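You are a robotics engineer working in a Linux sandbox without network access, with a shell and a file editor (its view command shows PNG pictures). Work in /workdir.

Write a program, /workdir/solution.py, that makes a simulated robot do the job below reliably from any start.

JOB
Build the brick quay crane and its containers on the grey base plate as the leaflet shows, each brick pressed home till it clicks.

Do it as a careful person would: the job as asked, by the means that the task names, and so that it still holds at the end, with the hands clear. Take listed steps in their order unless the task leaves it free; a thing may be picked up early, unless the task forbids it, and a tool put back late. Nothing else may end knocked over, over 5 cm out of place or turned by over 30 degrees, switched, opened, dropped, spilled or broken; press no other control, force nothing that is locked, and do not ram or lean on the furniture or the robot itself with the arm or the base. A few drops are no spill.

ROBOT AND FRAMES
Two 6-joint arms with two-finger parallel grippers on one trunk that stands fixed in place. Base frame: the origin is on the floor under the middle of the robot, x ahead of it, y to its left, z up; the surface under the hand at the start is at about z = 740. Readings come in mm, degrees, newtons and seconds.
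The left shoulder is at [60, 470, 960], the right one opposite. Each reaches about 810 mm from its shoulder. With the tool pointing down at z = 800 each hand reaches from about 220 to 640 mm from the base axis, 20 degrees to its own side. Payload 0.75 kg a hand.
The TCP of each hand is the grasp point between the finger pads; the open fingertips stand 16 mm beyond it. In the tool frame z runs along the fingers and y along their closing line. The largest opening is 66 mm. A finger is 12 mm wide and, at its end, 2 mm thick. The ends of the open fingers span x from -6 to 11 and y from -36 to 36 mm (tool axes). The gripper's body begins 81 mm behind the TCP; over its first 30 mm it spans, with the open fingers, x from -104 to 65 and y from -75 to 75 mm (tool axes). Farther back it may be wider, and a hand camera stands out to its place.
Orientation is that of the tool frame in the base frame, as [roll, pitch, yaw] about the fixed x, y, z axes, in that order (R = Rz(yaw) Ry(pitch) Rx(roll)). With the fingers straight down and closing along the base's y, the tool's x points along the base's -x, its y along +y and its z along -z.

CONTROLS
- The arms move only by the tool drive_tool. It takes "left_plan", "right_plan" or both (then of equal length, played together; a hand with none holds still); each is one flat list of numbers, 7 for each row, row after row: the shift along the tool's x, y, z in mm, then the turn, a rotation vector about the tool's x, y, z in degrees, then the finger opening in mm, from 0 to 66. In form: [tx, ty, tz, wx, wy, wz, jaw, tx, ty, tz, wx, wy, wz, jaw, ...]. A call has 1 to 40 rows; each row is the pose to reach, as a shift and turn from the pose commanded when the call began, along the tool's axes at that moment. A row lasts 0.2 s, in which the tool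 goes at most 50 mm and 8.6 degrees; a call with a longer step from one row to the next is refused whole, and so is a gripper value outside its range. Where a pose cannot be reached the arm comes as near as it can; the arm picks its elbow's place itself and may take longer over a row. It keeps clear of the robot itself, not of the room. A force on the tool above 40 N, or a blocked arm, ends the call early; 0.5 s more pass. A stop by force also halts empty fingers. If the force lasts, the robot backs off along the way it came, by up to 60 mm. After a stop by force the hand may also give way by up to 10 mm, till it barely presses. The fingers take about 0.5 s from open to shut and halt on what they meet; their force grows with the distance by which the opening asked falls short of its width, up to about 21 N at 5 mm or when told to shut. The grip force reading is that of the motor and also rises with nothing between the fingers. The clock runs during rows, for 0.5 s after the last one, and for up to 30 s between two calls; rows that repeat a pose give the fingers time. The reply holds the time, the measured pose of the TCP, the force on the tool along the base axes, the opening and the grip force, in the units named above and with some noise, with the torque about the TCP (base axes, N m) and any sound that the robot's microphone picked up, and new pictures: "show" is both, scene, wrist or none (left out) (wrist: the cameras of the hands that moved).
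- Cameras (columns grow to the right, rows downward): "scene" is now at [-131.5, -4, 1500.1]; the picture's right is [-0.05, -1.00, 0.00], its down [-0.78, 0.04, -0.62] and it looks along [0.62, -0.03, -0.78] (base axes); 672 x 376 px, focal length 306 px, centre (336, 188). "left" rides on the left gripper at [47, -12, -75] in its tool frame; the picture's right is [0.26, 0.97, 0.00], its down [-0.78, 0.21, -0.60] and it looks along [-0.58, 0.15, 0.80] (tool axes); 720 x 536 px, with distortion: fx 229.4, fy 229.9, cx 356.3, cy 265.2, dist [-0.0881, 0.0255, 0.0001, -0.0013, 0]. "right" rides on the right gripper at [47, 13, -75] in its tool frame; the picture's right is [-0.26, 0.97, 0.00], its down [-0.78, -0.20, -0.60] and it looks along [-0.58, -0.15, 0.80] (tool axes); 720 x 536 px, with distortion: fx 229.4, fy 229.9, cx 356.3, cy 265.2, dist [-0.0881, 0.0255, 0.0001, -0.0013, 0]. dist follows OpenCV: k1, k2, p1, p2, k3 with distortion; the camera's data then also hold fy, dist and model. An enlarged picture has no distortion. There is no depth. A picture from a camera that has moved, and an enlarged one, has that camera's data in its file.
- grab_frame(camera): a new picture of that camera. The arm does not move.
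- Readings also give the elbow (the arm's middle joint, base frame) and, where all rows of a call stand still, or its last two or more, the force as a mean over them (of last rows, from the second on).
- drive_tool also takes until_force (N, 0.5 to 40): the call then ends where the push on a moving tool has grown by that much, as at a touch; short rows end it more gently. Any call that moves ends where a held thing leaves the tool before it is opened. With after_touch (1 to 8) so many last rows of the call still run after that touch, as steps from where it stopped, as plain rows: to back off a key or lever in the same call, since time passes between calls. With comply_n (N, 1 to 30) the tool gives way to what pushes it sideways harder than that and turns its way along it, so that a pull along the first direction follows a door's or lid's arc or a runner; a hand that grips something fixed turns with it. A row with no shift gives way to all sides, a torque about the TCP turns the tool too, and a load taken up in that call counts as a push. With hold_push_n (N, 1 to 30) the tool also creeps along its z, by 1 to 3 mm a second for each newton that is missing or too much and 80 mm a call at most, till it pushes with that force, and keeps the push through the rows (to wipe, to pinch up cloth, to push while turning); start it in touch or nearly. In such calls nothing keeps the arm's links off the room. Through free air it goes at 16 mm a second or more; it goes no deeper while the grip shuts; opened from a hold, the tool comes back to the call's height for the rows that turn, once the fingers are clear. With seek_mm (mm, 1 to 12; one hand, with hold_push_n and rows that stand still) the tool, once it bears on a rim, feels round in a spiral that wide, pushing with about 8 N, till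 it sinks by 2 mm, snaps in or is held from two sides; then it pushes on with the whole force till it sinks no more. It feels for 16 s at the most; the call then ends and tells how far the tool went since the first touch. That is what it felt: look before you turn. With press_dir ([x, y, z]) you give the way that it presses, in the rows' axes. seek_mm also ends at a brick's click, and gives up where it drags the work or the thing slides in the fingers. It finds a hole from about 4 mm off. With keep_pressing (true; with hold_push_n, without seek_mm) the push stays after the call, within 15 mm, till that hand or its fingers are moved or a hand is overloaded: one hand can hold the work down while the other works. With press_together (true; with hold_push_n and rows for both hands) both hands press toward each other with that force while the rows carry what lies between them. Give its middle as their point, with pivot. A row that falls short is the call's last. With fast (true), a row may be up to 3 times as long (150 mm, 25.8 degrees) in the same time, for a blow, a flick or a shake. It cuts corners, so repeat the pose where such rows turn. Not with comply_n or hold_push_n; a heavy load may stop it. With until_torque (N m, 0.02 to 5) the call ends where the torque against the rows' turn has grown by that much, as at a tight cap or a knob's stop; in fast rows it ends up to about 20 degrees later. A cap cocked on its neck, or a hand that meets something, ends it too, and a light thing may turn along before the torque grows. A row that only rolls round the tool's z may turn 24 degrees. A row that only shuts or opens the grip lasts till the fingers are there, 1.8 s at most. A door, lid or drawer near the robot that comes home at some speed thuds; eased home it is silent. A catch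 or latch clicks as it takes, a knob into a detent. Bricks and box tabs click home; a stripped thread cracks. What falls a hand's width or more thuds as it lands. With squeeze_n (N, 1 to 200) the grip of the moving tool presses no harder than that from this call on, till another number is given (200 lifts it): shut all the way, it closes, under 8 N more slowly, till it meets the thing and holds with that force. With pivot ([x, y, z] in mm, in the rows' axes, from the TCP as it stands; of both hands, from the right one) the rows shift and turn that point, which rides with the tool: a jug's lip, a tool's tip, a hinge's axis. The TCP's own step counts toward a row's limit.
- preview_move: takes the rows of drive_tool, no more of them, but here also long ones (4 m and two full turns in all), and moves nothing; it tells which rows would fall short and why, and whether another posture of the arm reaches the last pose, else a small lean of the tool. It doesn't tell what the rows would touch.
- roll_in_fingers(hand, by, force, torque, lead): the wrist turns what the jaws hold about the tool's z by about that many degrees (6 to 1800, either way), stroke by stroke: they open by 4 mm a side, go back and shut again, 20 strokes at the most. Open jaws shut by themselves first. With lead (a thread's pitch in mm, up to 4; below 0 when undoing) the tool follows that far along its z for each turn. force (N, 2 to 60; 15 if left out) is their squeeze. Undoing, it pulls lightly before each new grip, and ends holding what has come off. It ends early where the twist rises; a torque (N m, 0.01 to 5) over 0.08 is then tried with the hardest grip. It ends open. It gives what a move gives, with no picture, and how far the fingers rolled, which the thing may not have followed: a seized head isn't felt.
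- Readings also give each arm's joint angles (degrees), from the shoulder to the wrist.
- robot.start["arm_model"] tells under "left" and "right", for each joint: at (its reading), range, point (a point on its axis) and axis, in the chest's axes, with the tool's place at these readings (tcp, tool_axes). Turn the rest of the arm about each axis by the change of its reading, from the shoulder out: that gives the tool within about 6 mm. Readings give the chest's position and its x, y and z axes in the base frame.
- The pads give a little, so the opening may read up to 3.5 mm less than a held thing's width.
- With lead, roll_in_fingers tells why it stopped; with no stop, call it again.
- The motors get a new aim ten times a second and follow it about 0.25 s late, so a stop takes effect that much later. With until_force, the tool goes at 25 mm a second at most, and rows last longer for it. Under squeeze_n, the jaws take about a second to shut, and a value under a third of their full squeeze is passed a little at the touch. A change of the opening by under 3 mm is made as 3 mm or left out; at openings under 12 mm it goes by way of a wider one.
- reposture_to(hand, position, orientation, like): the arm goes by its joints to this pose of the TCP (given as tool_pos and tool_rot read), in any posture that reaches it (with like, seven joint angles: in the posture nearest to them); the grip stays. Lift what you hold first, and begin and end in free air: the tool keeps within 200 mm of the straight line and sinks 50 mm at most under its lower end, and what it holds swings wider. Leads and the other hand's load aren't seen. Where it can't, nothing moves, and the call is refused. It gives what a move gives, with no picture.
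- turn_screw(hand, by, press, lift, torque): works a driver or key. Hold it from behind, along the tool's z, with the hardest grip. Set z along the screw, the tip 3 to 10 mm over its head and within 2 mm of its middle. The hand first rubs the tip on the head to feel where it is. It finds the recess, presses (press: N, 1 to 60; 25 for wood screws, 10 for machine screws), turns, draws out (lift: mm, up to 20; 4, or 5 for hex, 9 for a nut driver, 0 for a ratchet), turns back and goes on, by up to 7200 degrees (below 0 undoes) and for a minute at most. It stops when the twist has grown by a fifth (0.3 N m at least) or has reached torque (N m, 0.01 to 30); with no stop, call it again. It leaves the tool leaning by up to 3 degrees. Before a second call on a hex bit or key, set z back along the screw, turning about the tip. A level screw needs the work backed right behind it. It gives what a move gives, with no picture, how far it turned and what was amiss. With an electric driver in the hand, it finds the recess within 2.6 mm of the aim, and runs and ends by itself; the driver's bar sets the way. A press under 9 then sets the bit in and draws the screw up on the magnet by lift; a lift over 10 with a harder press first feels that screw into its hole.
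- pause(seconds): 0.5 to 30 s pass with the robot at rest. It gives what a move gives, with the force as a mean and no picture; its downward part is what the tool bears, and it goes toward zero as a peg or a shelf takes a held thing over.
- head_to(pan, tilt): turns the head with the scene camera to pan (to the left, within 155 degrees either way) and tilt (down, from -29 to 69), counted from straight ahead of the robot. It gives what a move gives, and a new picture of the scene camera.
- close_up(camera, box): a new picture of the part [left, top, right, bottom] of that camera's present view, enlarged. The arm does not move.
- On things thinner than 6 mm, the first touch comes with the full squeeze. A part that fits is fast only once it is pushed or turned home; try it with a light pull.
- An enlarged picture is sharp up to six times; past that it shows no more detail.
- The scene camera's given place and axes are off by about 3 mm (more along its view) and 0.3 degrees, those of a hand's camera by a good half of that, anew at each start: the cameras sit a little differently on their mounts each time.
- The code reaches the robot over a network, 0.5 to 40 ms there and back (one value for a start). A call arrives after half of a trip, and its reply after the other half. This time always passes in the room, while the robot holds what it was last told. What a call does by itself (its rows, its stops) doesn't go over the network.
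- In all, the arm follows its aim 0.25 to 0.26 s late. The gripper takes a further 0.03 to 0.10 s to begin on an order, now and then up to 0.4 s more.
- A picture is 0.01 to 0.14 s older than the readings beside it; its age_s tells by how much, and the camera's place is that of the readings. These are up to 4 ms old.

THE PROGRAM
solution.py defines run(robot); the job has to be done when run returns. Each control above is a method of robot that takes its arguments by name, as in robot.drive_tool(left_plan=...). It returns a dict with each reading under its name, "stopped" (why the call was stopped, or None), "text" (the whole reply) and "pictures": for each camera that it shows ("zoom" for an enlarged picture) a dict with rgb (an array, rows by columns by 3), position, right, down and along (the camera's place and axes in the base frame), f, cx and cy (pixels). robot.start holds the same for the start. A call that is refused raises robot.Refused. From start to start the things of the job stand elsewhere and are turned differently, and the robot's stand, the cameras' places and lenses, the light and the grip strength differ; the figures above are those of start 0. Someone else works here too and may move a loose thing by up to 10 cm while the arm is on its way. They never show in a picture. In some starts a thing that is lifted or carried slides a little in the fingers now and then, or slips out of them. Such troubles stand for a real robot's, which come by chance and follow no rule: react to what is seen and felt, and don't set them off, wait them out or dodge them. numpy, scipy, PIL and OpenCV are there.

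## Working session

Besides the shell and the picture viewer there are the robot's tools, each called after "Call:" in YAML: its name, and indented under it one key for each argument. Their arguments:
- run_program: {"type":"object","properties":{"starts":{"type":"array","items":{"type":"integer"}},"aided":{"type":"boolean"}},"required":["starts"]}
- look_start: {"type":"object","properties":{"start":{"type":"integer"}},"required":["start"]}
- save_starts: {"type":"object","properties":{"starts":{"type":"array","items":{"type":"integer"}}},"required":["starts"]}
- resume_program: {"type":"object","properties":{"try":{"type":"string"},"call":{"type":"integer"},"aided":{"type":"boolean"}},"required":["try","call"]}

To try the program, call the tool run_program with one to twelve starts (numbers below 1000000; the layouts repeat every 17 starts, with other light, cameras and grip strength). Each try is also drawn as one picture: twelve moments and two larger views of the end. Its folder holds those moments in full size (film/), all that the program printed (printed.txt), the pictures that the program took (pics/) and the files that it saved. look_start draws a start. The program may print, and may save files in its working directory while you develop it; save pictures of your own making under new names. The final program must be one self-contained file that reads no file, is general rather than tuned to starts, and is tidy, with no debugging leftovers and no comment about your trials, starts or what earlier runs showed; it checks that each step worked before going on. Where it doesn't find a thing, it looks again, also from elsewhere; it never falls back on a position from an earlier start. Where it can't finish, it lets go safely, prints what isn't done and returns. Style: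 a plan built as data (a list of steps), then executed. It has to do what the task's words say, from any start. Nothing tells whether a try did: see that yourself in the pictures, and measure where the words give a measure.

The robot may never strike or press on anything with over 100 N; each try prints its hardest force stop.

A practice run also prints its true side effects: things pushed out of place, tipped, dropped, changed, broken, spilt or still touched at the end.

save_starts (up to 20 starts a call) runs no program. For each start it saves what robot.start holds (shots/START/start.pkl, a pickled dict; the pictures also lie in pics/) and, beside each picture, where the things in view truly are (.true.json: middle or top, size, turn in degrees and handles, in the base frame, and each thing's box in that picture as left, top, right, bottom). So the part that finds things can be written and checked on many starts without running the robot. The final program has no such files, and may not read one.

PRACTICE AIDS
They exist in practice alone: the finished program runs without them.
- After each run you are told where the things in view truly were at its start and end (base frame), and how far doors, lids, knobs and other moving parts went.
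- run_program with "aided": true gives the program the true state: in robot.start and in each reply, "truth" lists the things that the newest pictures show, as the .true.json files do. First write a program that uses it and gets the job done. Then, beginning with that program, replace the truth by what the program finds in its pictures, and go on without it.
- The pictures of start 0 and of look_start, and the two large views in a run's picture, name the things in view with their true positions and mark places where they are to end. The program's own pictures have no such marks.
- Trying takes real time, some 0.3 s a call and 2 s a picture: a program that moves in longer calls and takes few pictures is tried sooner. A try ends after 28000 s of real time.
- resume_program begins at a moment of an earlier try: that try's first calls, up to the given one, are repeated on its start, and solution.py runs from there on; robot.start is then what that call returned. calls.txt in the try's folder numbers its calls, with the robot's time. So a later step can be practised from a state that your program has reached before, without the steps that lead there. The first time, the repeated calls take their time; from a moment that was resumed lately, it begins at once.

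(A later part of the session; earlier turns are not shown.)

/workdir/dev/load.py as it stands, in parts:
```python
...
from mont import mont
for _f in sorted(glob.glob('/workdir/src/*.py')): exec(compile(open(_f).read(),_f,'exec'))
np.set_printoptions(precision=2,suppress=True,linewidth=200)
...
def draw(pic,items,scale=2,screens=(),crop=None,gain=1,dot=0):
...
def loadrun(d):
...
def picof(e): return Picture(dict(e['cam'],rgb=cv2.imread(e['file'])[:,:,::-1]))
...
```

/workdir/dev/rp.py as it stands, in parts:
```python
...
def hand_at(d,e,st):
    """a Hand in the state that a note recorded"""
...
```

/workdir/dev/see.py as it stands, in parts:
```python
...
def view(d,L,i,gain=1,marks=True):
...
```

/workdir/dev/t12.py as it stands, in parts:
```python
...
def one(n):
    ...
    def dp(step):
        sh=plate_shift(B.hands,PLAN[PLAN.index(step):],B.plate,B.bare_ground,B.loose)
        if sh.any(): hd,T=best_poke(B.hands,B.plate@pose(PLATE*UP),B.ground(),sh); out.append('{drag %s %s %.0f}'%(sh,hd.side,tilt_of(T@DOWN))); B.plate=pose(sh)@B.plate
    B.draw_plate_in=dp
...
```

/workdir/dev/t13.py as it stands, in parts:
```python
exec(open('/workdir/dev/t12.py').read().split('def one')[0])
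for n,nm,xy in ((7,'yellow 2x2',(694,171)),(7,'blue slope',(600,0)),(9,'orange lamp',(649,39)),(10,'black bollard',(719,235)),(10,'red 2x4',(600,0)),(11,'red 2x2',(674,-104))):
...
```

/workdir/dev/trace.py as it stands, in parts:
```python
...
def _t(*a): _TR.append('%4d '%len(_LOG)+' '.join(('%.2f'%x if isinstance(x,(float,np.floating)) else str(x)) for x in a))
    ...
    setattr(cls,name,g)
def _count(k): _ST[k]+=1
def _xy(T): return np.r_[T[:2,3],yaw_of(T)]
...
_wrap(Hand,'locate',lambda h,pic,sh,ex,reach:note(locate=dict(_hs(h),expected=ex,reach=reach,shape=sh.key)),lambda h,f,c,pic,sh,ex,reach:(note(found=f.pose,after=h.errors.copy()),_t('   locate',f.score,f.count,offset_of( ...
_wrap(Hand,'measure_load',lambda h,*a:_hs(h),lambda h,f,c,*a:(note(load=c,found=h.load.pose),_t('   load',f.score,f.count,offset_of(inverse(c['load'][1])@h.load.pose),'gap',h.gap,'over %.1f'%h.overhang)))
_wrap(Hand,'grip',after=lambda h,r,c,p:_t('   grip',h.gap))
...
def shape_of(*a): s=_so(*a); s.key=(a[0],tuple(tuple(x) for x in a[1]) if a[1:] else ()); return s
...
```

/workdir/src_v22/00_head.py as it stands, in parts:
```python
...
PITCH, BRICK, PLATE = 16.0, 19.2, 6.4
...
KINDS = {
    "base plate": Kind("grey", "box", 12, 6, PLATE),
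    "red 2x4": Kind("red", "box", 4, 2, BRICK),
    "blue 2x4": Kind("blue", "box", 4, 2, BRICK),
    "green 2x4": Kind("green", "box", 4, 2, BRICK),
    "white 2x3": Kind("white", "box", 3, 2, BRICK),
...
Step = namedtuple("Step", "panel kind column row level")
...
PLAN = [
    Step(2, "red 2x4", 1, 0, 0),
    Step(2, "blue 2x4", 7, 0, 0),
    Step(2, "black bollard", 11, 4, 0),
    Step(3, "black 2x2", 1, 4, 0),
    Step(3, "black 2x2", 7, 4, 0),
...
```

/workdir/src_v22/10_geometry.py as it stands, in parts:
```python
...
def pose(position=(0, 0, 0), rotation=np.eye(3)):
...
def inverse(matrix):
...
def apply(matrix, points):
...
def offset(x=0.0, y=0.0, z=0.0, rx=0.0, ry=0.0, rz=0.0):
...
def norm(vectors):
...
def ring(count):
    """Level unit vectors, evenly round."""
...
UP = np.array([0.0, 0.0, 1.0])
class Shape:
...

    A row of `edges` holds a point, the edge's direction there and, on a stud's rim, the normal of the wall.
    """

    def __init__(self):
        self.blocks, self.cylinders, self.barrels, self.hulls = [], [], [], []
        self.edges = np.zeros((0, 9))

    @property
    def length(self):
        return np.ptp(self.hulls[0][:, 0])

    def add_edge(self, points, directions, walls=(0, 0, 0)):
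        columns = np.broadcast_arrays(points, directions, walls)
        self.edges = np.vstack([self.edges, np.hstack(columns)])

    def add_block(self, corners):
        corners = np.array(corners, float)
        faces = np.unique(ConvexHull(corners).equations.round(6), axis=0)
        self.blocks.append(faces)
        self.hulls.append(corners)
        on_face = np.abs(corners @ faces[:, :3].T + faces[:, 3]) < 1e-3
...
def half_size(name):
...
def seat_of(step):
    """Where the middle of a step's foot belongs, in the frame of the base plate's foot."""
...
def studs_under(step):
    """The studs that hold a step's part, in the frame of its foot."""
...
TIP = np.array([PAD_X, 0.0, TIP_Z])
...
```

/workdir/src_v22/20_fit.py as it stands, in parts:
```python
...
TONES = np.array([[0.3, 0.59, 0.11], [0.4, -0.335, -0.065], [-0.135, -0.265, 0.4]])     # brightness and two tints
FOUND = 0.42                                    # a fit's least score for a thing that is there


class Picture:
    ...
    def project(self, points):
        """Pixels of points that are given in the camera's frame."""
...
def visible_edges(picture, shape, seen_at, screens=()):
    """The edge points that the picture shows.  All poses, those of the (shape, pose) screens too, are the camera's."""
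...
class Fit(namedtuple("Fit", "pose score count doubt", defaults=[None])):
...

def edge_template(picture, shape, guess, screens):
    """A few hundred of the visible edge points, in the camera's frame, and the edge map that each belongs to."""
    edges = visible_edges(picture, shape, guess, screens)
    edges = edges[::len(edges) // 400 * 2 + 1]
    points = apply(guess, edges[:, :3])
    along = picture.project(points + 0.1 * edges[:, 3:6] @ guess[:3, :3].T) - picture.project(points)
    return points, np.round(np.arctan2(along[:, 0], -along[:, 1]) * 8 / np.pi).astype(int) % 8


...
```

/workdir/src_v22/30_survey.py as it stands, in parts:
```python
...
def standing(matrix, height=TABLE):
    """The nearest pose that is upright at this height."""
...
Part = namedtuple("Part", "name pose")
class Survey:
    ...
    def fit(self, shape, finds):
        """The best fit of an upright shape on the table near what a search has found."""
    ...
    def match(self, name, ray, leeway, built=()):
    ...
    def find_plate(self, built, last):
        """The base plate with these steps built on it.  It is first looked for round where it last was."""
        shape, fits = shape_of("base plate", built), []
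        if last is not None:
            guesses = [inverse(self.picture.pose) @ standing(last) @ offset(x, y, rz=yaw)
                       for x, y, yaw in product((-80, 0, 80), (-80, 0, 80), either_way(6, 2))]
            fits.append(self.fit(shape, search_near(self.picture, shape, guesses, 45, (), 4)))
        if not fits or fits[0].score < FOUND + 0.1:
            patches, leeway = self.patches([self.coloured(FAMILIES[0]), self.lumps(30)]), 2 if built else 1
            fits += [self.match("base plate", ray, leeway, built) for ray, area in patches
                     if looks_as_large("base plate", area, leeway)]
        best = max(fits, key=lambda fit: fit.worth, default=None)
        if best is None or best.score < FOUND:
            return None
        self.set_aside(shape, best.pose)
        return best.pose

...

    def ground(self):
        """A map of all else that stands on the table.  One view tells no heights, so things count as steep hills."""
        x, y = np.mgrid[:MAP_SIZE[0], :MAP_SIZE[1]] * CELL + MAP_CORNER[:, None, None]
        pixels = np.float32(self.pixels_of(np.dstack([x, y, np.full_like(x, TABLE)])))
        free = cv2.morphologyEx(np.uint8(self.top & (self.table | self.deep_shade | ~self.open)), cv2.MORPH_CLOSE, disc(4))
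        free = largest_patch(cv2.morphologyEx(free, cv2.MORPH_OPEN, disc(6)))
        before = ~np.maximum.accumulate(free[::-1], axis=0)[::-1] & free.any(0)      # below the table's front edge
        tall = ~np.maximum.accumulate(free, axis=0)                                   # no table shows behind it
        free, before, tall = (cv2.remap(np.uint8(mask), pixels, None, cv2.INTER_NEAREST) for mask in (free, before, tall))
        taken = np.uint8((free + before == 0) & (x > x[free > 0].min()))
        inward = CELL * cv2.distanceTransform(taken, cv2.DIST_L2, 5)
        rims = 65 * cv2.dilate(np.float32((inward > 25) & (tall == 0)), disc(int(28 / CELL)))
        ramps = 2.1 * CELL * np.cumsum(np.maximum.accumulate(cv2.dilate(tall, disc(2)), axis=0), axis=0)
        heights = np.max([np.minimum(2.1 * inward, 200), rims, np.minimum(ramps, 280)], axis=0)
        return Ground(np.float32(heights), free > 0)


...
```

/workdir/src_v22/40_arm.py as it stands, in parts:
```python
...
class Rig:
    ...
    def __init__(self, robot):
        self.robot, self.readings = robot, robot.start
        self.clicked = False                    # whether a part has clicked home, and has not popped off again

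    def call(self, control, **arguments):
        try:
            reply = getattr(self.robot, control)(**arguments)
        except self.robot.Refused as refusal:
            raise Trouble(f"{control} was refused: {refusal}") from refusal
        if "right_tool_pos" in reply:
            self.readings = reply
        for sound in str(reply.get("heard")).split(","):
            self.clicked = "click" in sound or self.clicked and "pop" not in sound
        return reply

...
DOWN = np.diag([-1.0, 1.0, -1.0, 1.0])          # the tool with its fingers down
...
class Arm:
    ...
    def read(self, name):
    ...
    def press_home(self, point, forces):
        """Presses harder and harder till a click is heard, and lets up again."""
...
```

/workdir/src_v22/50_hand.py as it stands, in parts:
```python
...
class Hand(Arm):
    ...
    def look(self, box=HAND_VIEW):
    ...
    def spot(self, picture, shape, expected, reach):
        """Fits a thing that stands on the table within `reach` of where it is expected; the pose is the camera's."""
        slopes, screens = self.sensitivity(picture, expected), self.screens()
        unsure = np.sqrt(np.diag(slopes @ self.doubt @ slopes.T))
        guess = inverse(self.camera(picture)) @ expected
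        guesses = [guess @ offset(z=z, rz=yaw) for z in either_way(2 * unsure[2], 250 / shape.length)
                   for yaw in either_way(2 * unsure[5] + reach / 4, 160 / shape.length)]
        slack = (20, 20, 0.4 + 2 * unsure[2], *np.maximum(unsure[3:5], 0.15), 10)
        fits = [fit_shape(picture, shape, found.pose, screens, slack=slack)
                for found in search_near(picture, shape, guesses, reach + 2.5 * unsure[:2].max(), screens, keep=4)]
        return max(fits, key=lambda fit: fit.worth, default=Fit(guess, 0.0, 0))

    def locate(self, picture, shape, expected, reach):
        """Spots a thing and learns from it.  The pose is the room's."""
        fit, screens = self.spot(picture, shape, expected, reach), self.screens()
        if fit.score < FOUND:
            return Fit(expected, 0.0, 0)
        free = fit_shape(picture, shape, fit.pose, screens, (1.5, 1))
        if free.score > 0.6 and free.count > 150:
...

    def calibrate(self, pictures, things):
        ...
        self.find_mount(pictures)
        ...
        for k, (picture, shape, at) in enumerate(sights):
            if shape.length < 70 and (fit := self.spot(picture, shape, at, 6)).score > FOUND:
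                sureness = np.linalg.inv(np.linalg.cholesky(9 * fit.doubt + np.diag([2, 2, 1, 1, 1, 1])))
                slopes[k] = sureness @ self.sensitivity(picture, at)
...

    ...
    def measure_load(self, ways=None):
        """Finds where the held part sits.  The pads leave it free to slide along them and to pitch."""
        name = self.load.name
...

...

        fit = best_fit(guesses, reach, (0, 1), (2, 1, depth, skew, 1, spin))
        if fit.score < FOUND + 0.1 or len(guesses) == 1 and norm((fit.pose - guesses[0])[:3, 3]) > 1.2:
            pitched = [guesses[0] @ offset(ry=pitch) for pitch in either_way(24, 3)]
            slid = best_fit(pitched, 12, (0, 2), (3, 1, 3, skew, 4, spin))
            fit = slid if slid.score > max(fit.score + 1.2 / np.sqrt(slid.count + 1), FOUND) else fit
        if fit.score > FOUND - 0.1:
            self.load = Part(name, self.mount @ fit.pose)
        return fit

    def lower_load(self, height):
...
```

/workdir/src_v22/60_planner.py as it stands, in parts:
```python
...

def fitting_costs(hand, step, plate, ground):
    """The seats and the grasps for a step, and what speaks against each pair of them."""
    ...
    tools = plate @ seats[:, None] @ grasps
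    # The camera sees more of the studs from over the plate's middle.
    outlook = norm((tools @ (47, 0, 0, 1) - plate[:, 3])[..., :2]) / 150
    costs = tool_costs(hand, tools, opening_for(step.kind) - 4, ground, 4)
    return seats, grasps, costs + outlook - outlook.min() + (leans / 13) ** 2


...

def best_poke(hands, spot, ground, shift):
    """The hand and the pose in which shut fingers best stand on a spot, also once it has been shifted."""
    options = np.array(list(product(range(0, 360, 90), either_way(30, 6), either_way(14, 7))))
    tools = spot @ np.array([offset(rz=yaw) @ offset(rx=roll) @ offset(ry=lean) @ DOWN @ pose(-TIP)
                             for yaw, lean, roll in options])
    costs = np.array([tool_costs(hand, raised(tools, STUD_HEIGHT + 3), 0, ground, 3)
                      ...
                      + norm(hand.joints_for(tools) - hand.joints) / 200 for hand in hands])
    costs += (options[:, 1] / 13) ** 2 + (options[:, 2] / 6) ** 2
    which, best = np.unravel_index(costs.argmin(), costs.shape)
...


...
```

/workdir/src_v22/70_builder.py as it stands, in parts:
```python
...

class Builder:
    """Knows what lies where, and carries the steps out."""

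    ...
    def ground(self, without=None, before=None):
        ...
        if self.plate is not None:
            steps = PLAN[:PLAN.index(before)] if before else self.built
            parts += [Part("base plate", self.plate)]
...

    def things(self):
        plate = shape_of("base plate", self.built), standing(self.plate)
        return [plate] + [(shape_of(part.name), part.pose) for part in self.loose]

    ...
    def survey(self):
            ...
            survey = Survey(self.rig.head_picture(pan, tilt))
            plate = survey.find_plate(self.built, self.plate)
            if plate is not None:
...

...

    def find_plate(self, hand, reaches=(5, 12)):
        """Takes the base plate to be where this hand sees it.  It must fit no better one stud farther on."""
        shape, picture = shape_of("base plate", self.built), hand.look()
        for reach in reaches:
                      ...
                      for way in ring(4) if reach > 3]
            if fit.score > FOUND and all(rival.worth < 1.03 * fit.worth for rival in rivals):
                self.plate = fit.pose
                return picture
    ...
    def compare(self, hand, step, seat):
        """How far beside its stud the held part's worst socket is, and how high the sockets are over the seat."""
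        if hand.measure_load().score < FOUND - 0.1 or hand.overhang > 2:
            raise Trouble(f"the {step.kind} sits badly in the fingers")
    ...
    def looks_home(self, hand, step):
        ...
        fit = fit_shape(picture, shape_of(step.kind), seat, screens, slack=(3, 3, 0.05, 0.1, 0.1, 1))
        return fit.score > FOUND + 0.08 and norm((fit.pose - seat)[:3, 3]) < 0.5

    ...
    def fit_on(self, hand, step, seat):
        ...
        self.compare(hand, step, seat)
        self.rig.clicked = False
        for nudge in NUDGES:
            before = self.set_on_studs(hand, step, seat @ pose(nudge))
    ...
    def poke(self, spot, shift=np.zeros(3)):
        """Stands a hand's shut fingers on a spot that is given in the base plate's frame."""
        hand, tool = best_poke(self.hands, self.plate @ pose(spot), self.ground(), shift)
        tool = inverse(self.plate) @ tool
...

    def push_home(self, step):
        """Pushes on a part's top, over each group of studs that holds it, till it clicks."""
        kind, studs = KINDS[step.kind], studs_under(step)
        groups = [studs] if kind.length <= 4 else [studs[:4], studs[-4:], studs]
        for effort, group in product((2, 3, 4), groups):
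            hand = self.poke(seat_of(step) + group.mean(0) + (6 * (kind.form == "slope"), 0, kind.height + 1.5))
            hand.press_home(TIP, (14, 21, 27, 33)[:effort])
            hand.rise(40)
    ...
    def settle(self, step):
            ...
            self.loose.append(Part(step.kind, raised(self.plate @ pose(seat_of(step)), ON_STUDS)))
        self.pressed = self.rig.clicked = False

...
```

View /tmp/a.png

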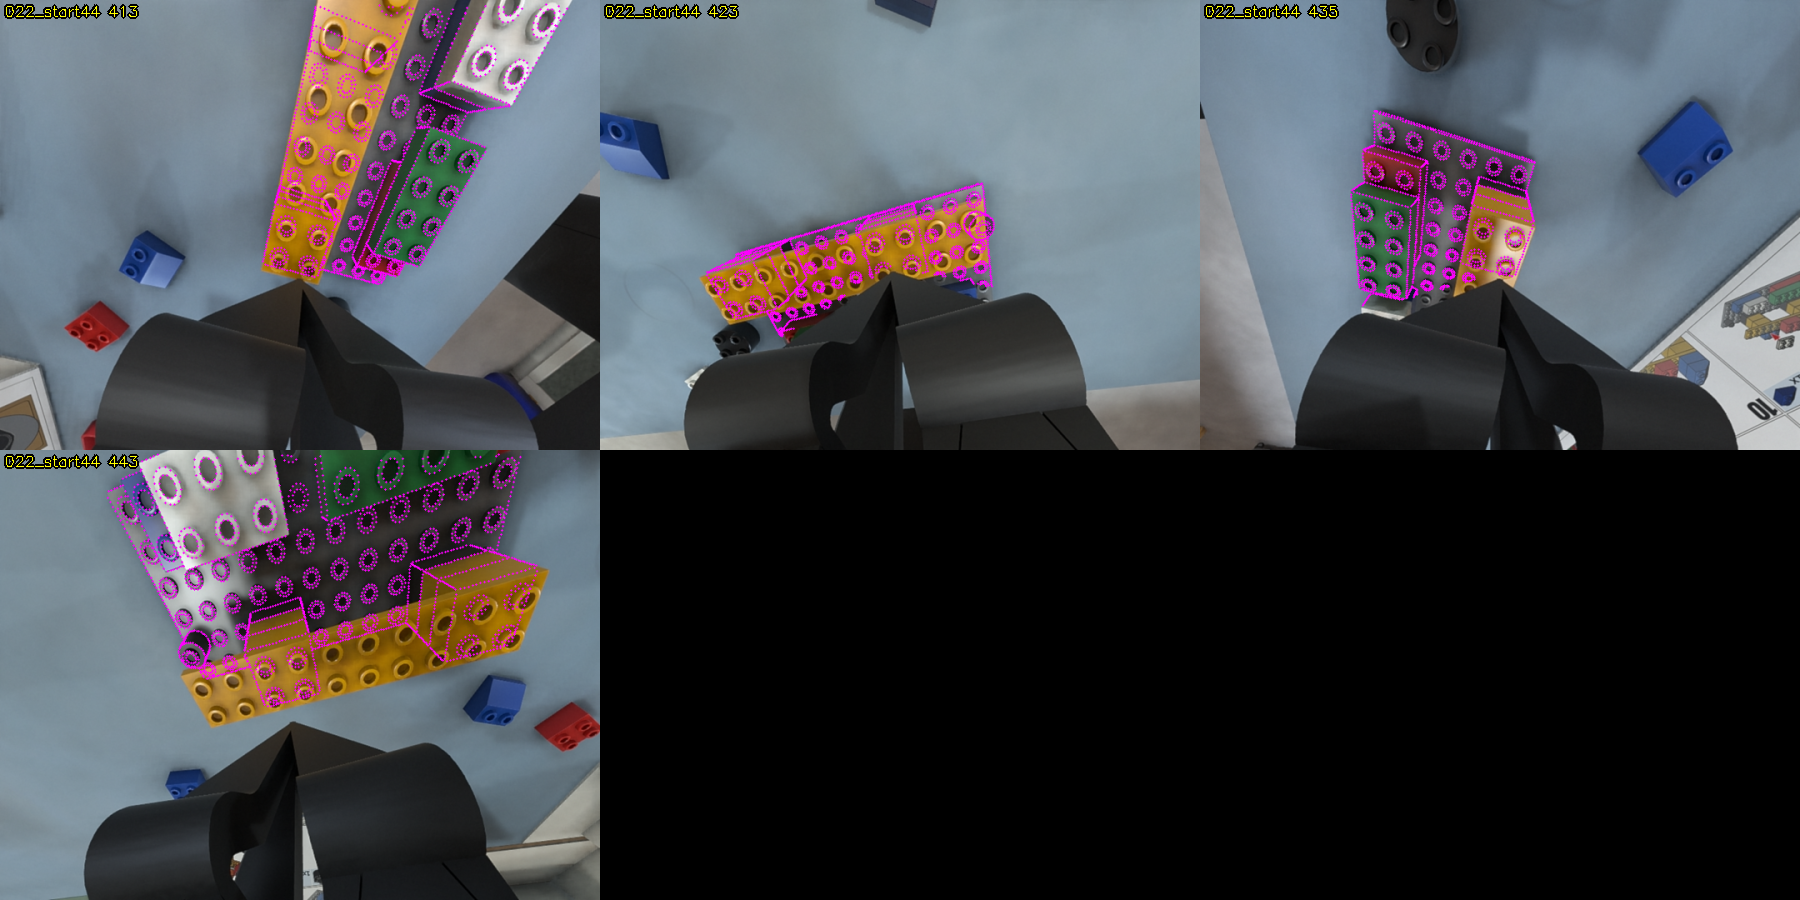

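```bash
cd /workdir && cat > dev/sl.py <<'E'
# load measurements that jump or score low; low locate scores
import sys,glob,re,numpy as np
for a in sys.argv[1:]:
  for d in sorted(glob.glob('/workdir/runs/'+a)):
    first=False; out=[]
    for l in open(d+'/trace.txt'):
        if ' pick ' in l and '!!' not in l: pk=re.sub(r' *\[.*\]','',' '.join(l.split()[2:])).replace('lean ','l').replace('roll ','r').replace('twist ','t').split(' open')[0]; ctx='pick'
        elif ' grip ' in l: first=True
        elif 'fit_on' in l or 'put_down' in l or 'press' in l or 'descend' in l: ctx=l.split()[1]
        m=re.match(r' *(\d+) +(load|locate) (\S+) (\d+) \[(.*)\]',l)
        if m:
            v=np.array(m[5].split(),float); sc=float(m[3])
            if m[2]=='load':
                if sc<.46 or np.abs(v[:3]).max()>(2 if first else 1) or np.abs(v[3:5]).max()>(4 if first else 2): out.append('  %s load %s %s %s %s %s'%(m[1],'first' if first else ctx,pk,m[3],m[4],v.tolist()))
                first=False
            elif 0<sc<.5 and int(m[1])>25 and 'calib' not in last: out.append('  %s locate %s %s %s %s %s'%(m[1],ctx,pk,m[3],m[4],v.tolist()))
        if 'locate' not in l: last=l
    print(d.split('/')[-1]); print('\n'.join(out))
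E
python3 dev/sl.py '022*'
```

```text
022_start31
  264 load fit_on right yellow 2x2 l0 r0 t-0 0.75 201 [-0.3, 0.0, -4.4, 0.1, 1.5, 0.0]
  366 load fit_on right yellow beam l0 r0 t-0 0.86 693 [-0.2, -0.2, -1.4, -0.0, 2.8, -0.4]
  440 load first left red 2x2 l30 r7 t-0 0.78 199 [0.0, -0.9, 0.7, -4.4, -0.2, 0.4]
022_start35
  198 load fit_on left green 2x4 l6 r0 t-0 0.72 314 [-0.2, 0.1, -2.0, 0.2, 2.4, -0.1]
  340 load first left yellow 2x2 l36 r7 t-0 0.70 199 [0.3, -1.1, -0.5, -5.2, -0.2, 0.1]
  380 load fit_on right yellow beam l0 r0 t-0 0.84 613 [-0.3, -0.0, -2.4, -0.1, 3.5, 0.1]
  532 load first left blue slope l-24 r-7 t-0 0.61 156 [-0.2, 1.1, -0.4, 4.2, 0.2, 0.1]
022_start38
  343 load first left yellow 2x2 l36 r7 t-0 0.70 198 [0.1, -0.9, 0.8, -4.6, 0.1, 0.1]
  439 locate press right yellow beam l0 r0 t-0 0.47 1995 [-0.2, 0.8, -0.2, 0.1, -0.2, 0.1]
  532 locate descend right clear 2x2 l0 r0 t-0 0.45 227 [0.2, -0.9, 0.6, 0.0, 0.2, -0.4]
  619 locate descend right blue slope l0 r0 t-0 0.49 198 [-0.4, -0.1, -0.9, -0.1, 0.2, 0.0]
  638 locate pick right black drum l0 r0 t-0 0.44 226 [0.0, 0.2, -0.4, 0.0, -0.0, 0.2]
022_start41
  138 load descend right black bollard l0 r0 t-0 0.40 71 [-0.0, -0.0, 0.0, -0.1, 0.1, 0.0]
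  141 load descend right black bollard l0 r0 t-0 0.40 71 [-0.0, 0.0, 0.0, -0.0, 0.1, -0.0]
  144 load descend right black bollard l0 r0 t-0 0.38 71 [-0.0, -0.0, 0.0, -0.0, 0.0, -0.0]
  147 load descend right black bollard l0 r0 t-0 0.41 71 [0.0, -0.0, 0.0, -0.1, -0.1, -0.0]
  383 load first left yellow 2x2 l30 r14 t-0 0.75 197 [-0.1, -3.1, -0.1, -14.2, 0.1, 0.3]
  465 locate press right yellow beam l0 r0 t-0 0.47 1960 [-0.1, 0.0, 0.0, 0.1, 0.1, 0.0]
  541 locate pick right clear 2x2 l0 r0 t-0 0.48 229 [0.7, -0.9, -0.4, 0.0, 0.1, -0.6]
  543 locate descend right clear 2x2 l0 r0 t-0 0.47 229 [0.3, 0.1, -0.8, 0.0, 0.2, -0.3]
  618 load first left blue slope l-48 r7 t-0 0.64 179 [-0.3, -1.5, 0.4, -7.5, 0.1, -0.5]
  727 load descend right orange lamp l0 r0 t-0 0.63 70 [0.4, -0.1, -1.4, -0.0, 1.6, 0.0]
  741 load descend right orange lamp l0 r0 t-0 0.63 70 [0.7, -0.1, -1.3, 0.0, -0.0, 0.0]
022_start43
  99 load first right black bollard l0 r0 t-0 0.61 72 [1.5, 0.1, -2.4, 0.1, -0.3, -0.0]
022_start44
  31 load put_down left red 2x4 l36 r-7 t42 0.72 291 [-15.7, 0.2, -0.2, 0.6, -0.8, -0.1]
  280 load fit_on left yellow 2x2 l6 r0 t-0 0.74 202 [0.6, 0.0, -2.5, 0.1, -0.1, 0.2]
  398 load descend left yellow beam l12 r0 t-0 0.86 669 [-0.4, -0.1, -2.8, 0.0, 3.4, -0.5]
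  459 load put_down right blue 2x2 l18 r0 t-0 0.67 165 [-0.6, 0.0, -4.3, -0.1, -0.1, 0.6]
022_start45
  164 load first left green 2x4 l-12 r7 t-0 0.76 383 [-0.2, -1.2, 0.2, -6.6, 0.1, 0.4]
  397 load first right red 2x2 l-48 r-7 t-0 0.74 219 [-0.3, 1.7, -0.4, 7.3, 0.1, -0.5]
022_start49
  212 load first right white 2x3 l-48 r7 t-0 0.78 256 [-0.1, -1.5, -0.0, -7.0, -0.0, 0.1]
```

```bash
cd /workdir && python3 dev/see.py g2 s400 c1.6 022_start38 532 619 638 && cp /tmp/a.png /tmp/a1.png && python3 dev/see.py g2 s400 c1.6 022_start41 138 541 543 && python3 -c "
import cv2,numpy as np
a,b=cv2.imread('/tmp/a1.png'),cv2.imread('/tmp/a.png'); cv2.imwrite('/tmp/a.png',np.vstack([a,b]))"; cat dev/see.py; cat > dev/sc.py <<'E'
import sys,glob,re,numpy as np,collections
R=collections.defaultdict(list)
for a in sys.argv[1:]:
  for d in sorted(glob.glob('/workdir/runs/'+a)):
    ctx=None
    for l in open(d+'/trace.txt'):
        if ' pick ' in l and '!!' not in l: nm=' '.join(l.split()[3:5]); ctx=nm
        elif ' grip ' in l: ctx='plate'
        elif 'calibrate ' in l or '!!' in l: ctx=None
        m=re.match(r' *(\d+) +(load|locate) (\S+) (\d+) \[(.*)\]',l)
        if m and ctx and float(m[3])>0: R[(nm if m[2]=='load' else ctx),m[2]].append(float(m[3]))
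for k in sorted({k[0] for k in R}): print('%-14s'%k,*['%s %s'%(w,np.percentile(R[k,w],[0,10,50]).round(2)) for w in ('locate','load') if R[k,w]])
E
python3 dev/sc.py '021*' '022*'
```

```text
# see.py RUN call... : draws the logged fits
exec(open('/workdir/dev/rp.py').read())
def view(d,L,i,gain=1,marks=True):
    e=L[i-1]; N=e['notes']; p=picof(e)
    if 'load' in N:
        h=hand_at(d,e,N['load']); it=[(shape_of(h.load.name),inverse(h.mount)@N['found'],[h.fingers()]),(*h.fingers(),())]
    elif 'locate' in N:
        st=N['locate']; h=hand_at(d,e,st); sh=shape_of(st['shape'][0],tuple(Step(*x) for x in st['shape'][1])) if 'shape' in st else shape_of('base plate',tuple(PLAN[:st['built']]))
        it=[(sh,inverse(h.camera(p,N.get('after')))@N['found'],h.screens())]
    else: it=[]
    if gain!=1: p.rgb=np.uint8(255*(p.rgb/255.)**(1/gain))
    return draw(p,it if marks else [],1,dot=1)
if __name__=='__main__':
    ims=[]; lab=[]; gain=1; marks=True; size=(600,450); cols=3
    for a in sys.argv[1:]:
        if 'start' in a: d=a; L=loadrun(d)
        elif a[0]=='g': gain=float(a[1:])
        elif a[0]=='m': marks=not marks
        elif a[0]=='s': size=(int(a[1:]),int(a[1:])*3//4)
        elif a[0]=='c': cols=int(a[1:])
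        else: ims.append(view(d,L,int(a),gain,marks)); lab.append(d+' '+a)
    mont(ims,min(cols,len(ims)),size=size,labels=lab)
black 2x2      locate [0.5  0.65 0.72] load [0.28 0.65 0.71]
black bollard  locate [0.52 0.59 0.69] load [0.38 0.5  0.57]
black drum     locate [0.44 0.56 0.7 ] load [0.5  0.6  0.68]
blue 2x2       locate [0.65 0.69 0.75] load [0.66 0.68 0.77]
blue 2x4       locate [0.69 0.74 0.78] load [0.71 0.72 0.74]
blue slope     locate [0.49 0.54 0.63] load [0.53 0.58 0.64]
clear 2x2      locate [0.43 0.47 0.56] load [0.48 0.58 0.65]
green 2x4      locate [0.63 0.68 0.77] load [0.68 0.7  0.75]
orange lamp    locate [0.55 0.64 0.74] load [0.47 0.51 0.6 ]
plate          locate [0.26 0.62 0.72]
red 2x2        locate [0.61 0.68 0.77] load [0.62 0.68 0.76]
red 2x4        locate [0.67 0.69 0.76] load [0.32 0.72 0.78]
white 2x3      locate [0.72 0.76 0.84] load [0.64 0.67 0.72]
white roof     locate [0.68 0.76 0.81] load [0.58 0.61 0.66]
yellow 2x2     locate [0.63 0.73 0.81] load [0.49 0.68 0.72]
yellow beam    locate [0.72 0.77 0.82] load [0.79 0.81 0.85]Traceback (most recent call last):
  File "/workdir/dev/see.py", line 20, in <module>
    elif a[0]=='c': cols=int(a[1:])
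                         ~~~^^^^^^^
ValueError: invalid literal for int() with base 10: '1.6'
```

View /tmp/a.png

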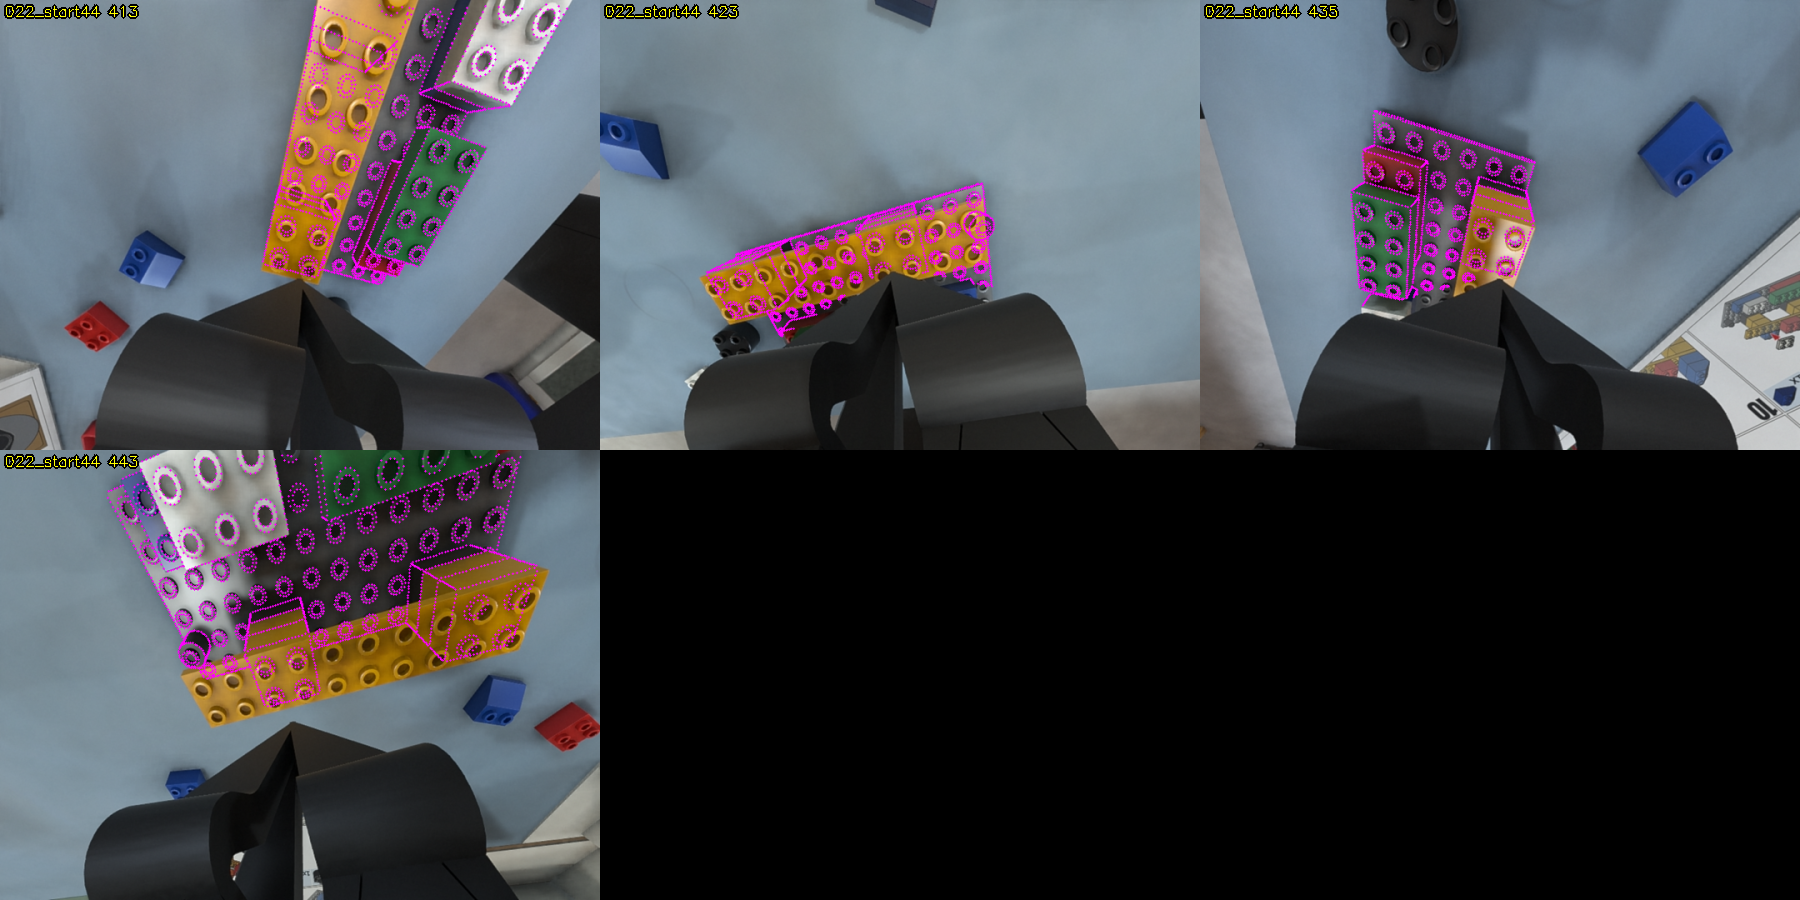

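```bash
cd /workdir && python3 - <<'E'
s=open('dev/see.py').read()
s=s.replace("    return draw(p,it if marks else [],1,dot=1)","""    if CROP:
        a=draw(p,it[:1],3,crop=1.5); e=visible_edges(p,*it[0]); px=(p.project(apply(it[0][1],e[:,:3]))+.5)*3-.5; c=(px.min(0)+px.max(0))/2
        return np.hstack([a,cv2.getRectSubPix(draw(p,[],3),a.shape[:2],(float(int(c[0])),float(int(c[1]))))])
    return draw(p,it if marks else [],1,dot=1)""").replace("def view(","CROP=False\ndef view(").replace("        elif a[0]=='m'","        elif a[0]=='x': CROP=True; size=(600,300)\n        elif a[0]=='m'")
open('dev/see.py','w').write(s)
E
python3 dev/see.py x g1.6 022_start38 532 619 638 022_start41 138 541 543
```

```text
(no output)
```

View /tmp/a.png

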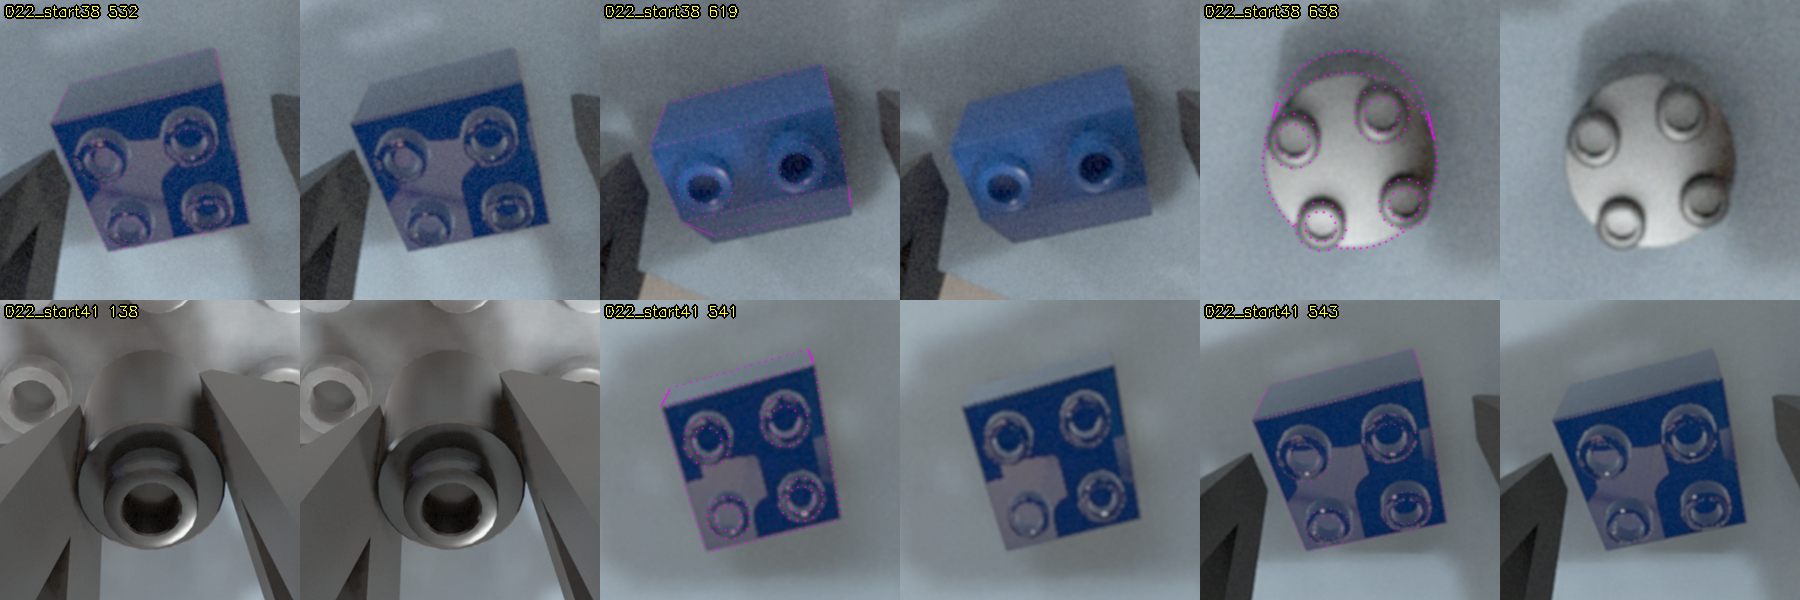

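```bash
cd /workdir && cat > dev/ed.py <<'E'
def sub(f,a,b,n=1):
    s=open(f).read(); assert s.count(a)==n,(f,a,s.count(a)); open(f,'w').write(s.replace(a,b))
def between(f,a,b,new):
    s=open(f).read(); assert s.count(a)==1,(f,a,s.count(a)); i=s.index(a); j=s.index(b,i); open(f,'w').write(s[:i]+new+s[j:])
HD,G,F,S,A,H,P,B=('/workdir/src/'+n+'.py' for n in ('00_head','10_geometry','20_fit','30_survey','40_arm','50_hand','60_planner','70_builder')); T='/workdir/dev/trace.py'
E
python3 - <<'E'
exec(open('/workdir/dev/ed.py').read())
sub(F,'''FOUND = 0.42                                    # a fit's least score for a thing that is there
''','''

def least_score(name):
    """What a fit scores at the least if the thing is there.  Black and clear parts show fewer of their edges."""
    return 0.33 if KINDS[name].colour in ("black", "clear") else 0.41
''')
sub(S,'fits[0].score < FOUND + 0.1','fits[0].score < least_score("base plate") + 0.1')
sub(S,'best.score < FOUND','best.score < least_score("base plate")')
sub(H,'''        if fit.score < FOUND:
            return Fit(expected, 0.0, 0)
''','')
sub(H,'.score > FOUND:\n                sureness','.score > 0.42:\n                sureness')
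sub(H,'if fit.score < FOUND + 0.1 or','if fit.score < 0.52 or')
sub(H,'np.sqrt(slid.count + 1), FOUND)','np.sqrt(slid.count + 1), least_score(name))')
sub(H,'''        if fit.score > FOUND - 0.1:
            self.load = Part(name, self.mount @ fit.pose)
        return fit
''','''        if seen := fit.score > least_score(name) - 0.05:
            self.load = Part(name, self.mount @ fit.pose)
        return seen
''')
sub(H,'''"""Finds where the held part sits.  The pads''','''"""Finds where the held part sits, if it can.  The pads''')
sub(B,'if hand.measure_load().score < FOUND - 0.1 or','if not hand.measure_load() or')
sub(B,'''        if fit.score < FOUND:
            self.forget''','''        if fit.score < least_score(part.name):
            self.forget''')
sub(B,'if fit.score > FOUND and all(rival','if fit.score > least_score("base plate") and all(rival')
sub(B,'return fit.score > FOUND + 0.08 and','return fit.score > least_score(step.kind) + 0.1 and')
sub(A,'''        self.clicked = False                    # whether a part has clicked home, and has not popped off again
''','''        self.clicks = 0                         # the clicks of the present step, less the pops of loosened parts

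    @property
    def clicked(self):
        return self.clicks > 0
''')
between(A,'        for sound in str(','        return reply','''        sounds = str(reply.get("heard"))
        self.clicks += sounds.count("click") - sounds.count("pop")
''')
sub(B,'        self.rig.clicked = False\n        for nudge','        self.rig.clicks = min(self.rig.clicks, 0)\n        for nudge')
sub(B,'self.pressed = self.rig.clicked = False','self.pressed, self.rig.clicks = False, 0')
between(B,'    def push_home','            hand.press_home(TIP','''    def push_home(self, step):
        """Pushes on a part, harder and harder, till it clicks; and on all the others, as one may have come loose."""
        for effort, spot in [*product((2, 3), push_spots([step])), *product((3,), push_spots(self.on_plate)),
                             *product((4,), push_spots([step]))]:
            hand = self.poke(spot)
''')
sub(B,'''class Builder:''','''def push_spots(steps):
    """Where fingers can push on these parts, over each group of studs that holds one."""
    for k, step in enumerate(steps):
        kind, studs = KINDS[step.kind], studs_under(step)
        for group in [studs] if kind.length <= 4 else [studs[:4], studs[-4:], studs]:
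            spot = seat_of(step) + group.mean(0) + (6 * (kind.form == "slope"), 0, kind.height + 1.5)
            if all((np.abs(spot - seat_of(other))[:2] > half_size(other.kind)).any() for other in steps[k + 1:]):
                yield spot


class Builder:''')
sub(B,'''    def ground(self''','''    @property
    def on_plate(self):
        """The steps whose parts stand on the base plate, whether they are home or not."""
        return tuple(PLAN[:len(self.built) + (self.pressed and not any(hand.load for hand in self.hands))])

    def ground(self''')
sub(B,'if before else self.built','if before else self.on_plate')
sub(B,'plate = shape_of("base plate", self.built), standing','plate = shape_of("base plate", self.on_plate), standing')
sub(B,'survey.find_plate(self.built,','survey.find_plate(self.on_plate,')
sub(B,'shape, picture = shape_of("base plate", self.built), hand.look()','shape, picture = shape_of("base plate", self.on_plate), hand.look()')
sub(B,'best_poke(self.hands, self.plate @ pose(spot), self.ground(), shift)','best_poke(self.hands, self.plate, spot, self.ground(), shift)')
sub(P,'''    # The camera sees more of the studs from over the plate's middle.
    outlook = norm((tools @ (47, 0, 0, 1) - plate[:, 3])[..., :2]) / 150
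''','')
sub(P,'costs + outlook - outlook.min() + (leans','costs + outlook_costs(tools, plate) + (leans')
sub(P,'''def fitting_costs(''','''def outlook_costs(tools, plate):
    """A hand's camera sees more of the studs from over the plate's middle."""
    costs = norm((tools @ (47, 0, 0, 1) - plate[:, 3])[..., :2]) / 150
    return costs - costs.min()


def fitting_costs(''')
sub(P,'def best_poke(hands, spot,','def best_poke(hands, plate, spot,')
sub(P,'best stand on a spot, also once it has been shifted','best stand on a spot of the plate, also once that is shifted')
sub(P,'''    tools = spot @ np.array([offset(rz=yaw) @ offset(rx=roll) @ offset(ry=lean) @ DOWN @ pose(-TIP)
                             for yaw''','''    tools = plate @ np.array([offset(*spot, rz=yaw) @ offset(rx=roll) @ offset(ry=lean) @ DOWN @ pose(-TIP)
                              for yaw''')
sub(P,'costs += (options[:, 1] / 13)','costs += 3 * outlook_costs(tools, plate) + (options[:, 1] / 13)')
sub(T,"_t('   load',f.score,f.count,","_t('   load',*_fitof(h),")
sub(T,"def _count(k)","""_FITS=[]; _fs=fit_shape
def fit_shape(*a,**k): f=_fs(*a,**k); _FITS.append(f); del _FITS[:-6]; return f
def _fitof(h):
    f=[f for f in _FITS if np.allclose(h.mount@f.pose,h.load.pose)]; return (f[0].score,f[0].count) if f else (0.0,0)
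def _count(k)""")
sub('/workdir/dev/t12.py','best_poke(B.hands,B.plate@pose(PLATE*UP),','best_poke(B.hands,B.plate,PLATE*UP,')
E
grep -n "FOUND" src/*.py; cat > dev/t20.py <<'E'
# scores of fits where the part is NOT at the expected place
exec(open('/workdir/dev/rp.py').read())
import collections
rng=np.random.default_rng(0); R=collections.defaultdict(list)
for d in sys.argv[1:]:
    L=loadrun(d)
    for e in L[30:]:
        st=e['notes'].get('locate')
        if st and st['shape'][0]!='base plate' and st['reach']==10:
            p=picof(e)
            for r in (20,30,45):
                h=hand_at(d,e,st); h.learn=lambda *a:None; a=rng.uniform(0,7); ex=offset(r*np.cos(a),r*np.sin(a))@st['expected']
                f=h.locate(p,shape_of(st['shape'][0]),ex,10)
                if norm((f.pose-e['notes']['found'])[:3,3])>3: R[st['shape'][0]].append(f.score)
for k,v in R.items(): print('%-14s'%k,np.sort(v)[::-1][:8])
E
python3 dev/t20.py 022_start38 022_start41 022_start31
```

```text
blue 2x4       [0.52 0.39 0.36 0.35 0.3  0.27 0.16 0.11]
black bollard  [0.36 0.35 0.23 0.22 0.22 0.21 0.18 0.13]
black 2x2      [0.34 0.33 0.33 0.32 0.29 0.27 0.26 0.25]
green 2x4      [0.59 0.57 0.56 0.56 0.56 0.5  0.49 0.4 ]
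white 2x3      [0.51 0.47 0.43 0.42 0.34 0.32 0.28 0.26]
yellow 2x2     [0.4  0.4  0.38 0.37 0.37 0.36 0.35 0.34]
yellow beam    [0.87 0.84 0.8  0.7  0.36 0.35 0.35 0.34]
blue 2x2       [0.37 0.31 0.3  0.26 0.2  0.19 0.18 0.15]
red 2x2        [0.39 0.37 0.35 0.34 0.34 0.32 0.29 0.29]
clear 2x2      [0.39 0.31 0.29 0.26 0.18 0.17 0.14]
white roof     [0.39 0.36 0.35 0.33 0.31 0.31 0.22 0.2 ]
blue slope     [0.35 0.31 0.3  0.29 0.28 0.27 0.26 0.25]
black drum     [0.3  0.3  0.26 0.26 0.18 0.18 0.18 0.17]
orange lamp    [0.27 0.26 0.24 0.24 0.23 0.23 0.22 0.16]
red 2x4        [0.53 0.3  0.21]
```

```bash
cd /workdir && python3 - <<'E'
exec(open('/workdir/dev/ed.py').read())
sub(F,'''def edge_template(''','''def counted_off(picture, shape, fit, screens):
    """Studs look alike, so a fit may be off by whole studs.  This moves it on by one for as long as it gains."""
    rivals = [fit_shape(picture, shape, fit.pose @ pose(PITCH * way), screens, (1.5, 1), (1, 1, 0.2, 0.1, 0.1, 0.5))
              for way in (np.zeros(3), *ring(4))]
    best = max(rivals, key=lambda rival: rival.worth)
    return counted_off(picture, shape, best, screens) if best.worth > 1.03 * max(rivals[0].worth, 0) + 8 else fit


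def edge_template(''')
sub(H,'''        return max(fits, key=lambda fit: fit.worth, default=Fit(guess, 0.0, 0))
''','''        fit = max(fits, key=lambda fit: fit.worth, default=Fit(guess, 0.0, 0))
        return counted_off(picture, shape, fit, screens) if reach >= PITCH / 2 else fit
''')
sub(H,'''        if seen := fit.score''','''        if KINDS[name].length > 2:
            fit = counted_off(picture, shape, fit, screens)
        if seen := fit.score''')
between(B,'    def find_plate(self, hand','                self.plate = fit.pose','''    def find_plate(self, hand, reaches=(8,)):
        """Takes the base plate to be where this hand sees it, and gives the picture."""
        shape, picture = shape_of("base plate", self.on_plate), hand.look()
        for reach in reaches:
            fit = hand.locate(picture, shape, standing(self.plate), reach)
            if fit.score > least_score("base plate"):
''')
sub(B,'(2, 7))','(2, 8))',2)
E
python3 dev/t20.py 022_start38 022_start41 022_start31; cat > dev/t21.py <<'E'
# loads of long parts and plate looks, started whole studs off
exec(open('/workdir/dev/rp.py').read())
np.set_printoptions(precision=1); rng=np.random.default_rng(1)
def one(d):
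    L=loadrun(d); out=[]; n=0; last=None
    for e in L[30:]:
        N=e['notes']
        if 'load' in N and KINDS[N['load']['load'][0]].length>2 and 'locate' not in L[e['i']-2]['notes']:
            p=picof(e)
            for k in (-2,-1,0,1,2):
                h=hand_at(d,e,N['load']); h.look_at_load=lambda:p
                if abs(k)>1 and h.load.name!='yellow beam': continue
                h.load=Part(h.load.name,N['found']@offset(16*k)); ok=h.measure_load(); err=(inverse(N['found'])@h.load.pose)[:3,3]; n+=1
                if norm(err)>1: out.append('%s %d %s k=%d %s %s'%(d,e['i'],h.load.name,k,ok,err))
        st=N.get('locate')
        if st and st['shape'][0]=='base plate' and st['reach'] in (5,8):
            p=picof(e); sh=shape_of('base plate',tuple(Step(*x) for x in st['shape'][1]))
            for r in (0,rng.uniform(15,50)):
                h=hand_at(d,e,st); a=rng.uniform(0,7); t0=time.time(); f=h.locate(p,sh,offset(r*np.cos(a),r*np.sin(a))@st['expected'],8); err=(inverse(N['found'])@f.pose)[:3,3]; n+=1
                if norm(err)>1.5: out.append('%s %d plate %d r=%.0f %.2f %s %.0fs'%(d,e['i'],len(st['shape'][1]),r,f.score,err,time.time()-t0))
    return '\n'.join(out+['%d cases'%n])
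if __name__=='__main__':
    from multiprocessing import Pool
    with Pool(2) as P:
        for r in P.imap(one,sys.argv[1:]): print(r)
E
time python3 dev/t21.py 022_start35 022_start44
```

```text
blue 2x4       [0.3  0.16 0.11]
black bollard  [0.36 0.35 0.23 0.22 0.21 0.18 0.13 0.12]
black 2x2      [0.34 0.32 0.27 0.25 0.24 0.21 0.2  0.16]
green 2x4      [0.28 0.16]
white 2x3      [0.23 0.22 0.22 0.16 0.14 0.13 0.09]
yellow 2x2     [0.24 0.22 0.21 0.19 0.19 0.18 0.16 0.16]
yellow beam    [0.31 0.26 0.17 0.1 ]
blue 2x2       [0.37 0.31 0.19 0.18 0.15 0.14]
red 2x2        [0.27 0.23 0.17 0.14 0.14 0.12 0.09]
clear 2x2      [0.39 0.26 0.18 0.17 0.14]
white roof     [0.22 0.17 0.14 0.14 0.1 ]
blue slope     [0.31 0.3  0.29 0.28 0.27 0.26 0.25 0.21]
black drum     [0.26 0.26 0.18 0.18 0.16 0.1  0.  ]
orange lamp    [0.27 0.26 0.24 0.24 0.23 0.23 0.22 0.16]
red 2x4        [0.21]
022_start35 33 plate 0 r=33 0.70 [-31.9   0.1   0. ] 1s
022_start35 281 plate 8 r=49 0.23 [ 32.2 -32.4   0.1] 1s
022_start35 377 yellow beam k=-2 True [-32.  -0.   0.]
022_start35 379 plate 11 r=42 0.21 [ 1.  35.4 -0. ] 1s
022_start35 417 plate 12 r=36 0.21 [20.8 31.5 -0.3] 2s
022_start35 513 plate 15 r=43 0.21 [33.1 32.6  0.5] 4s
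022_start35 586 plate 17 r=45 0.21 [ 10.8 -37.9   0.1] 5s
69 cases
022_start44 48 plate 0 r=33 0.78 [-16.1   0.1  -0. ] 1s
022_start44 370 plate 10 r=33 0.23 [ 31.9 -16.4  -0. ] 1s
022_start44 394 plate 11 r=42 0.09 [-6.  31.6  0.1] 1s
022_start44 443 plate 11 r=36 0.18 [10.5 35.5  0.2] 3s
022_start44 536 plate 14 r=43 0.23 [24.2 32.6  0.6] 4s
022_start44 599 plate 16 r=45 0.12 [  0.6 -50.1   0.8] 5s
022_start44 662 plate 18 r=40 0.39 [-48.   -0.3  -0.1] 3s
70 cases
real	1m57.590s
user	3m49.434s
sys	0m1.416s
```

```bash
cd /workdir && python3 dev/see.py s600 022_start35 33 377 022_start44 48 662 022_start43 28 022_start49 29
```

```text
(no output)
```

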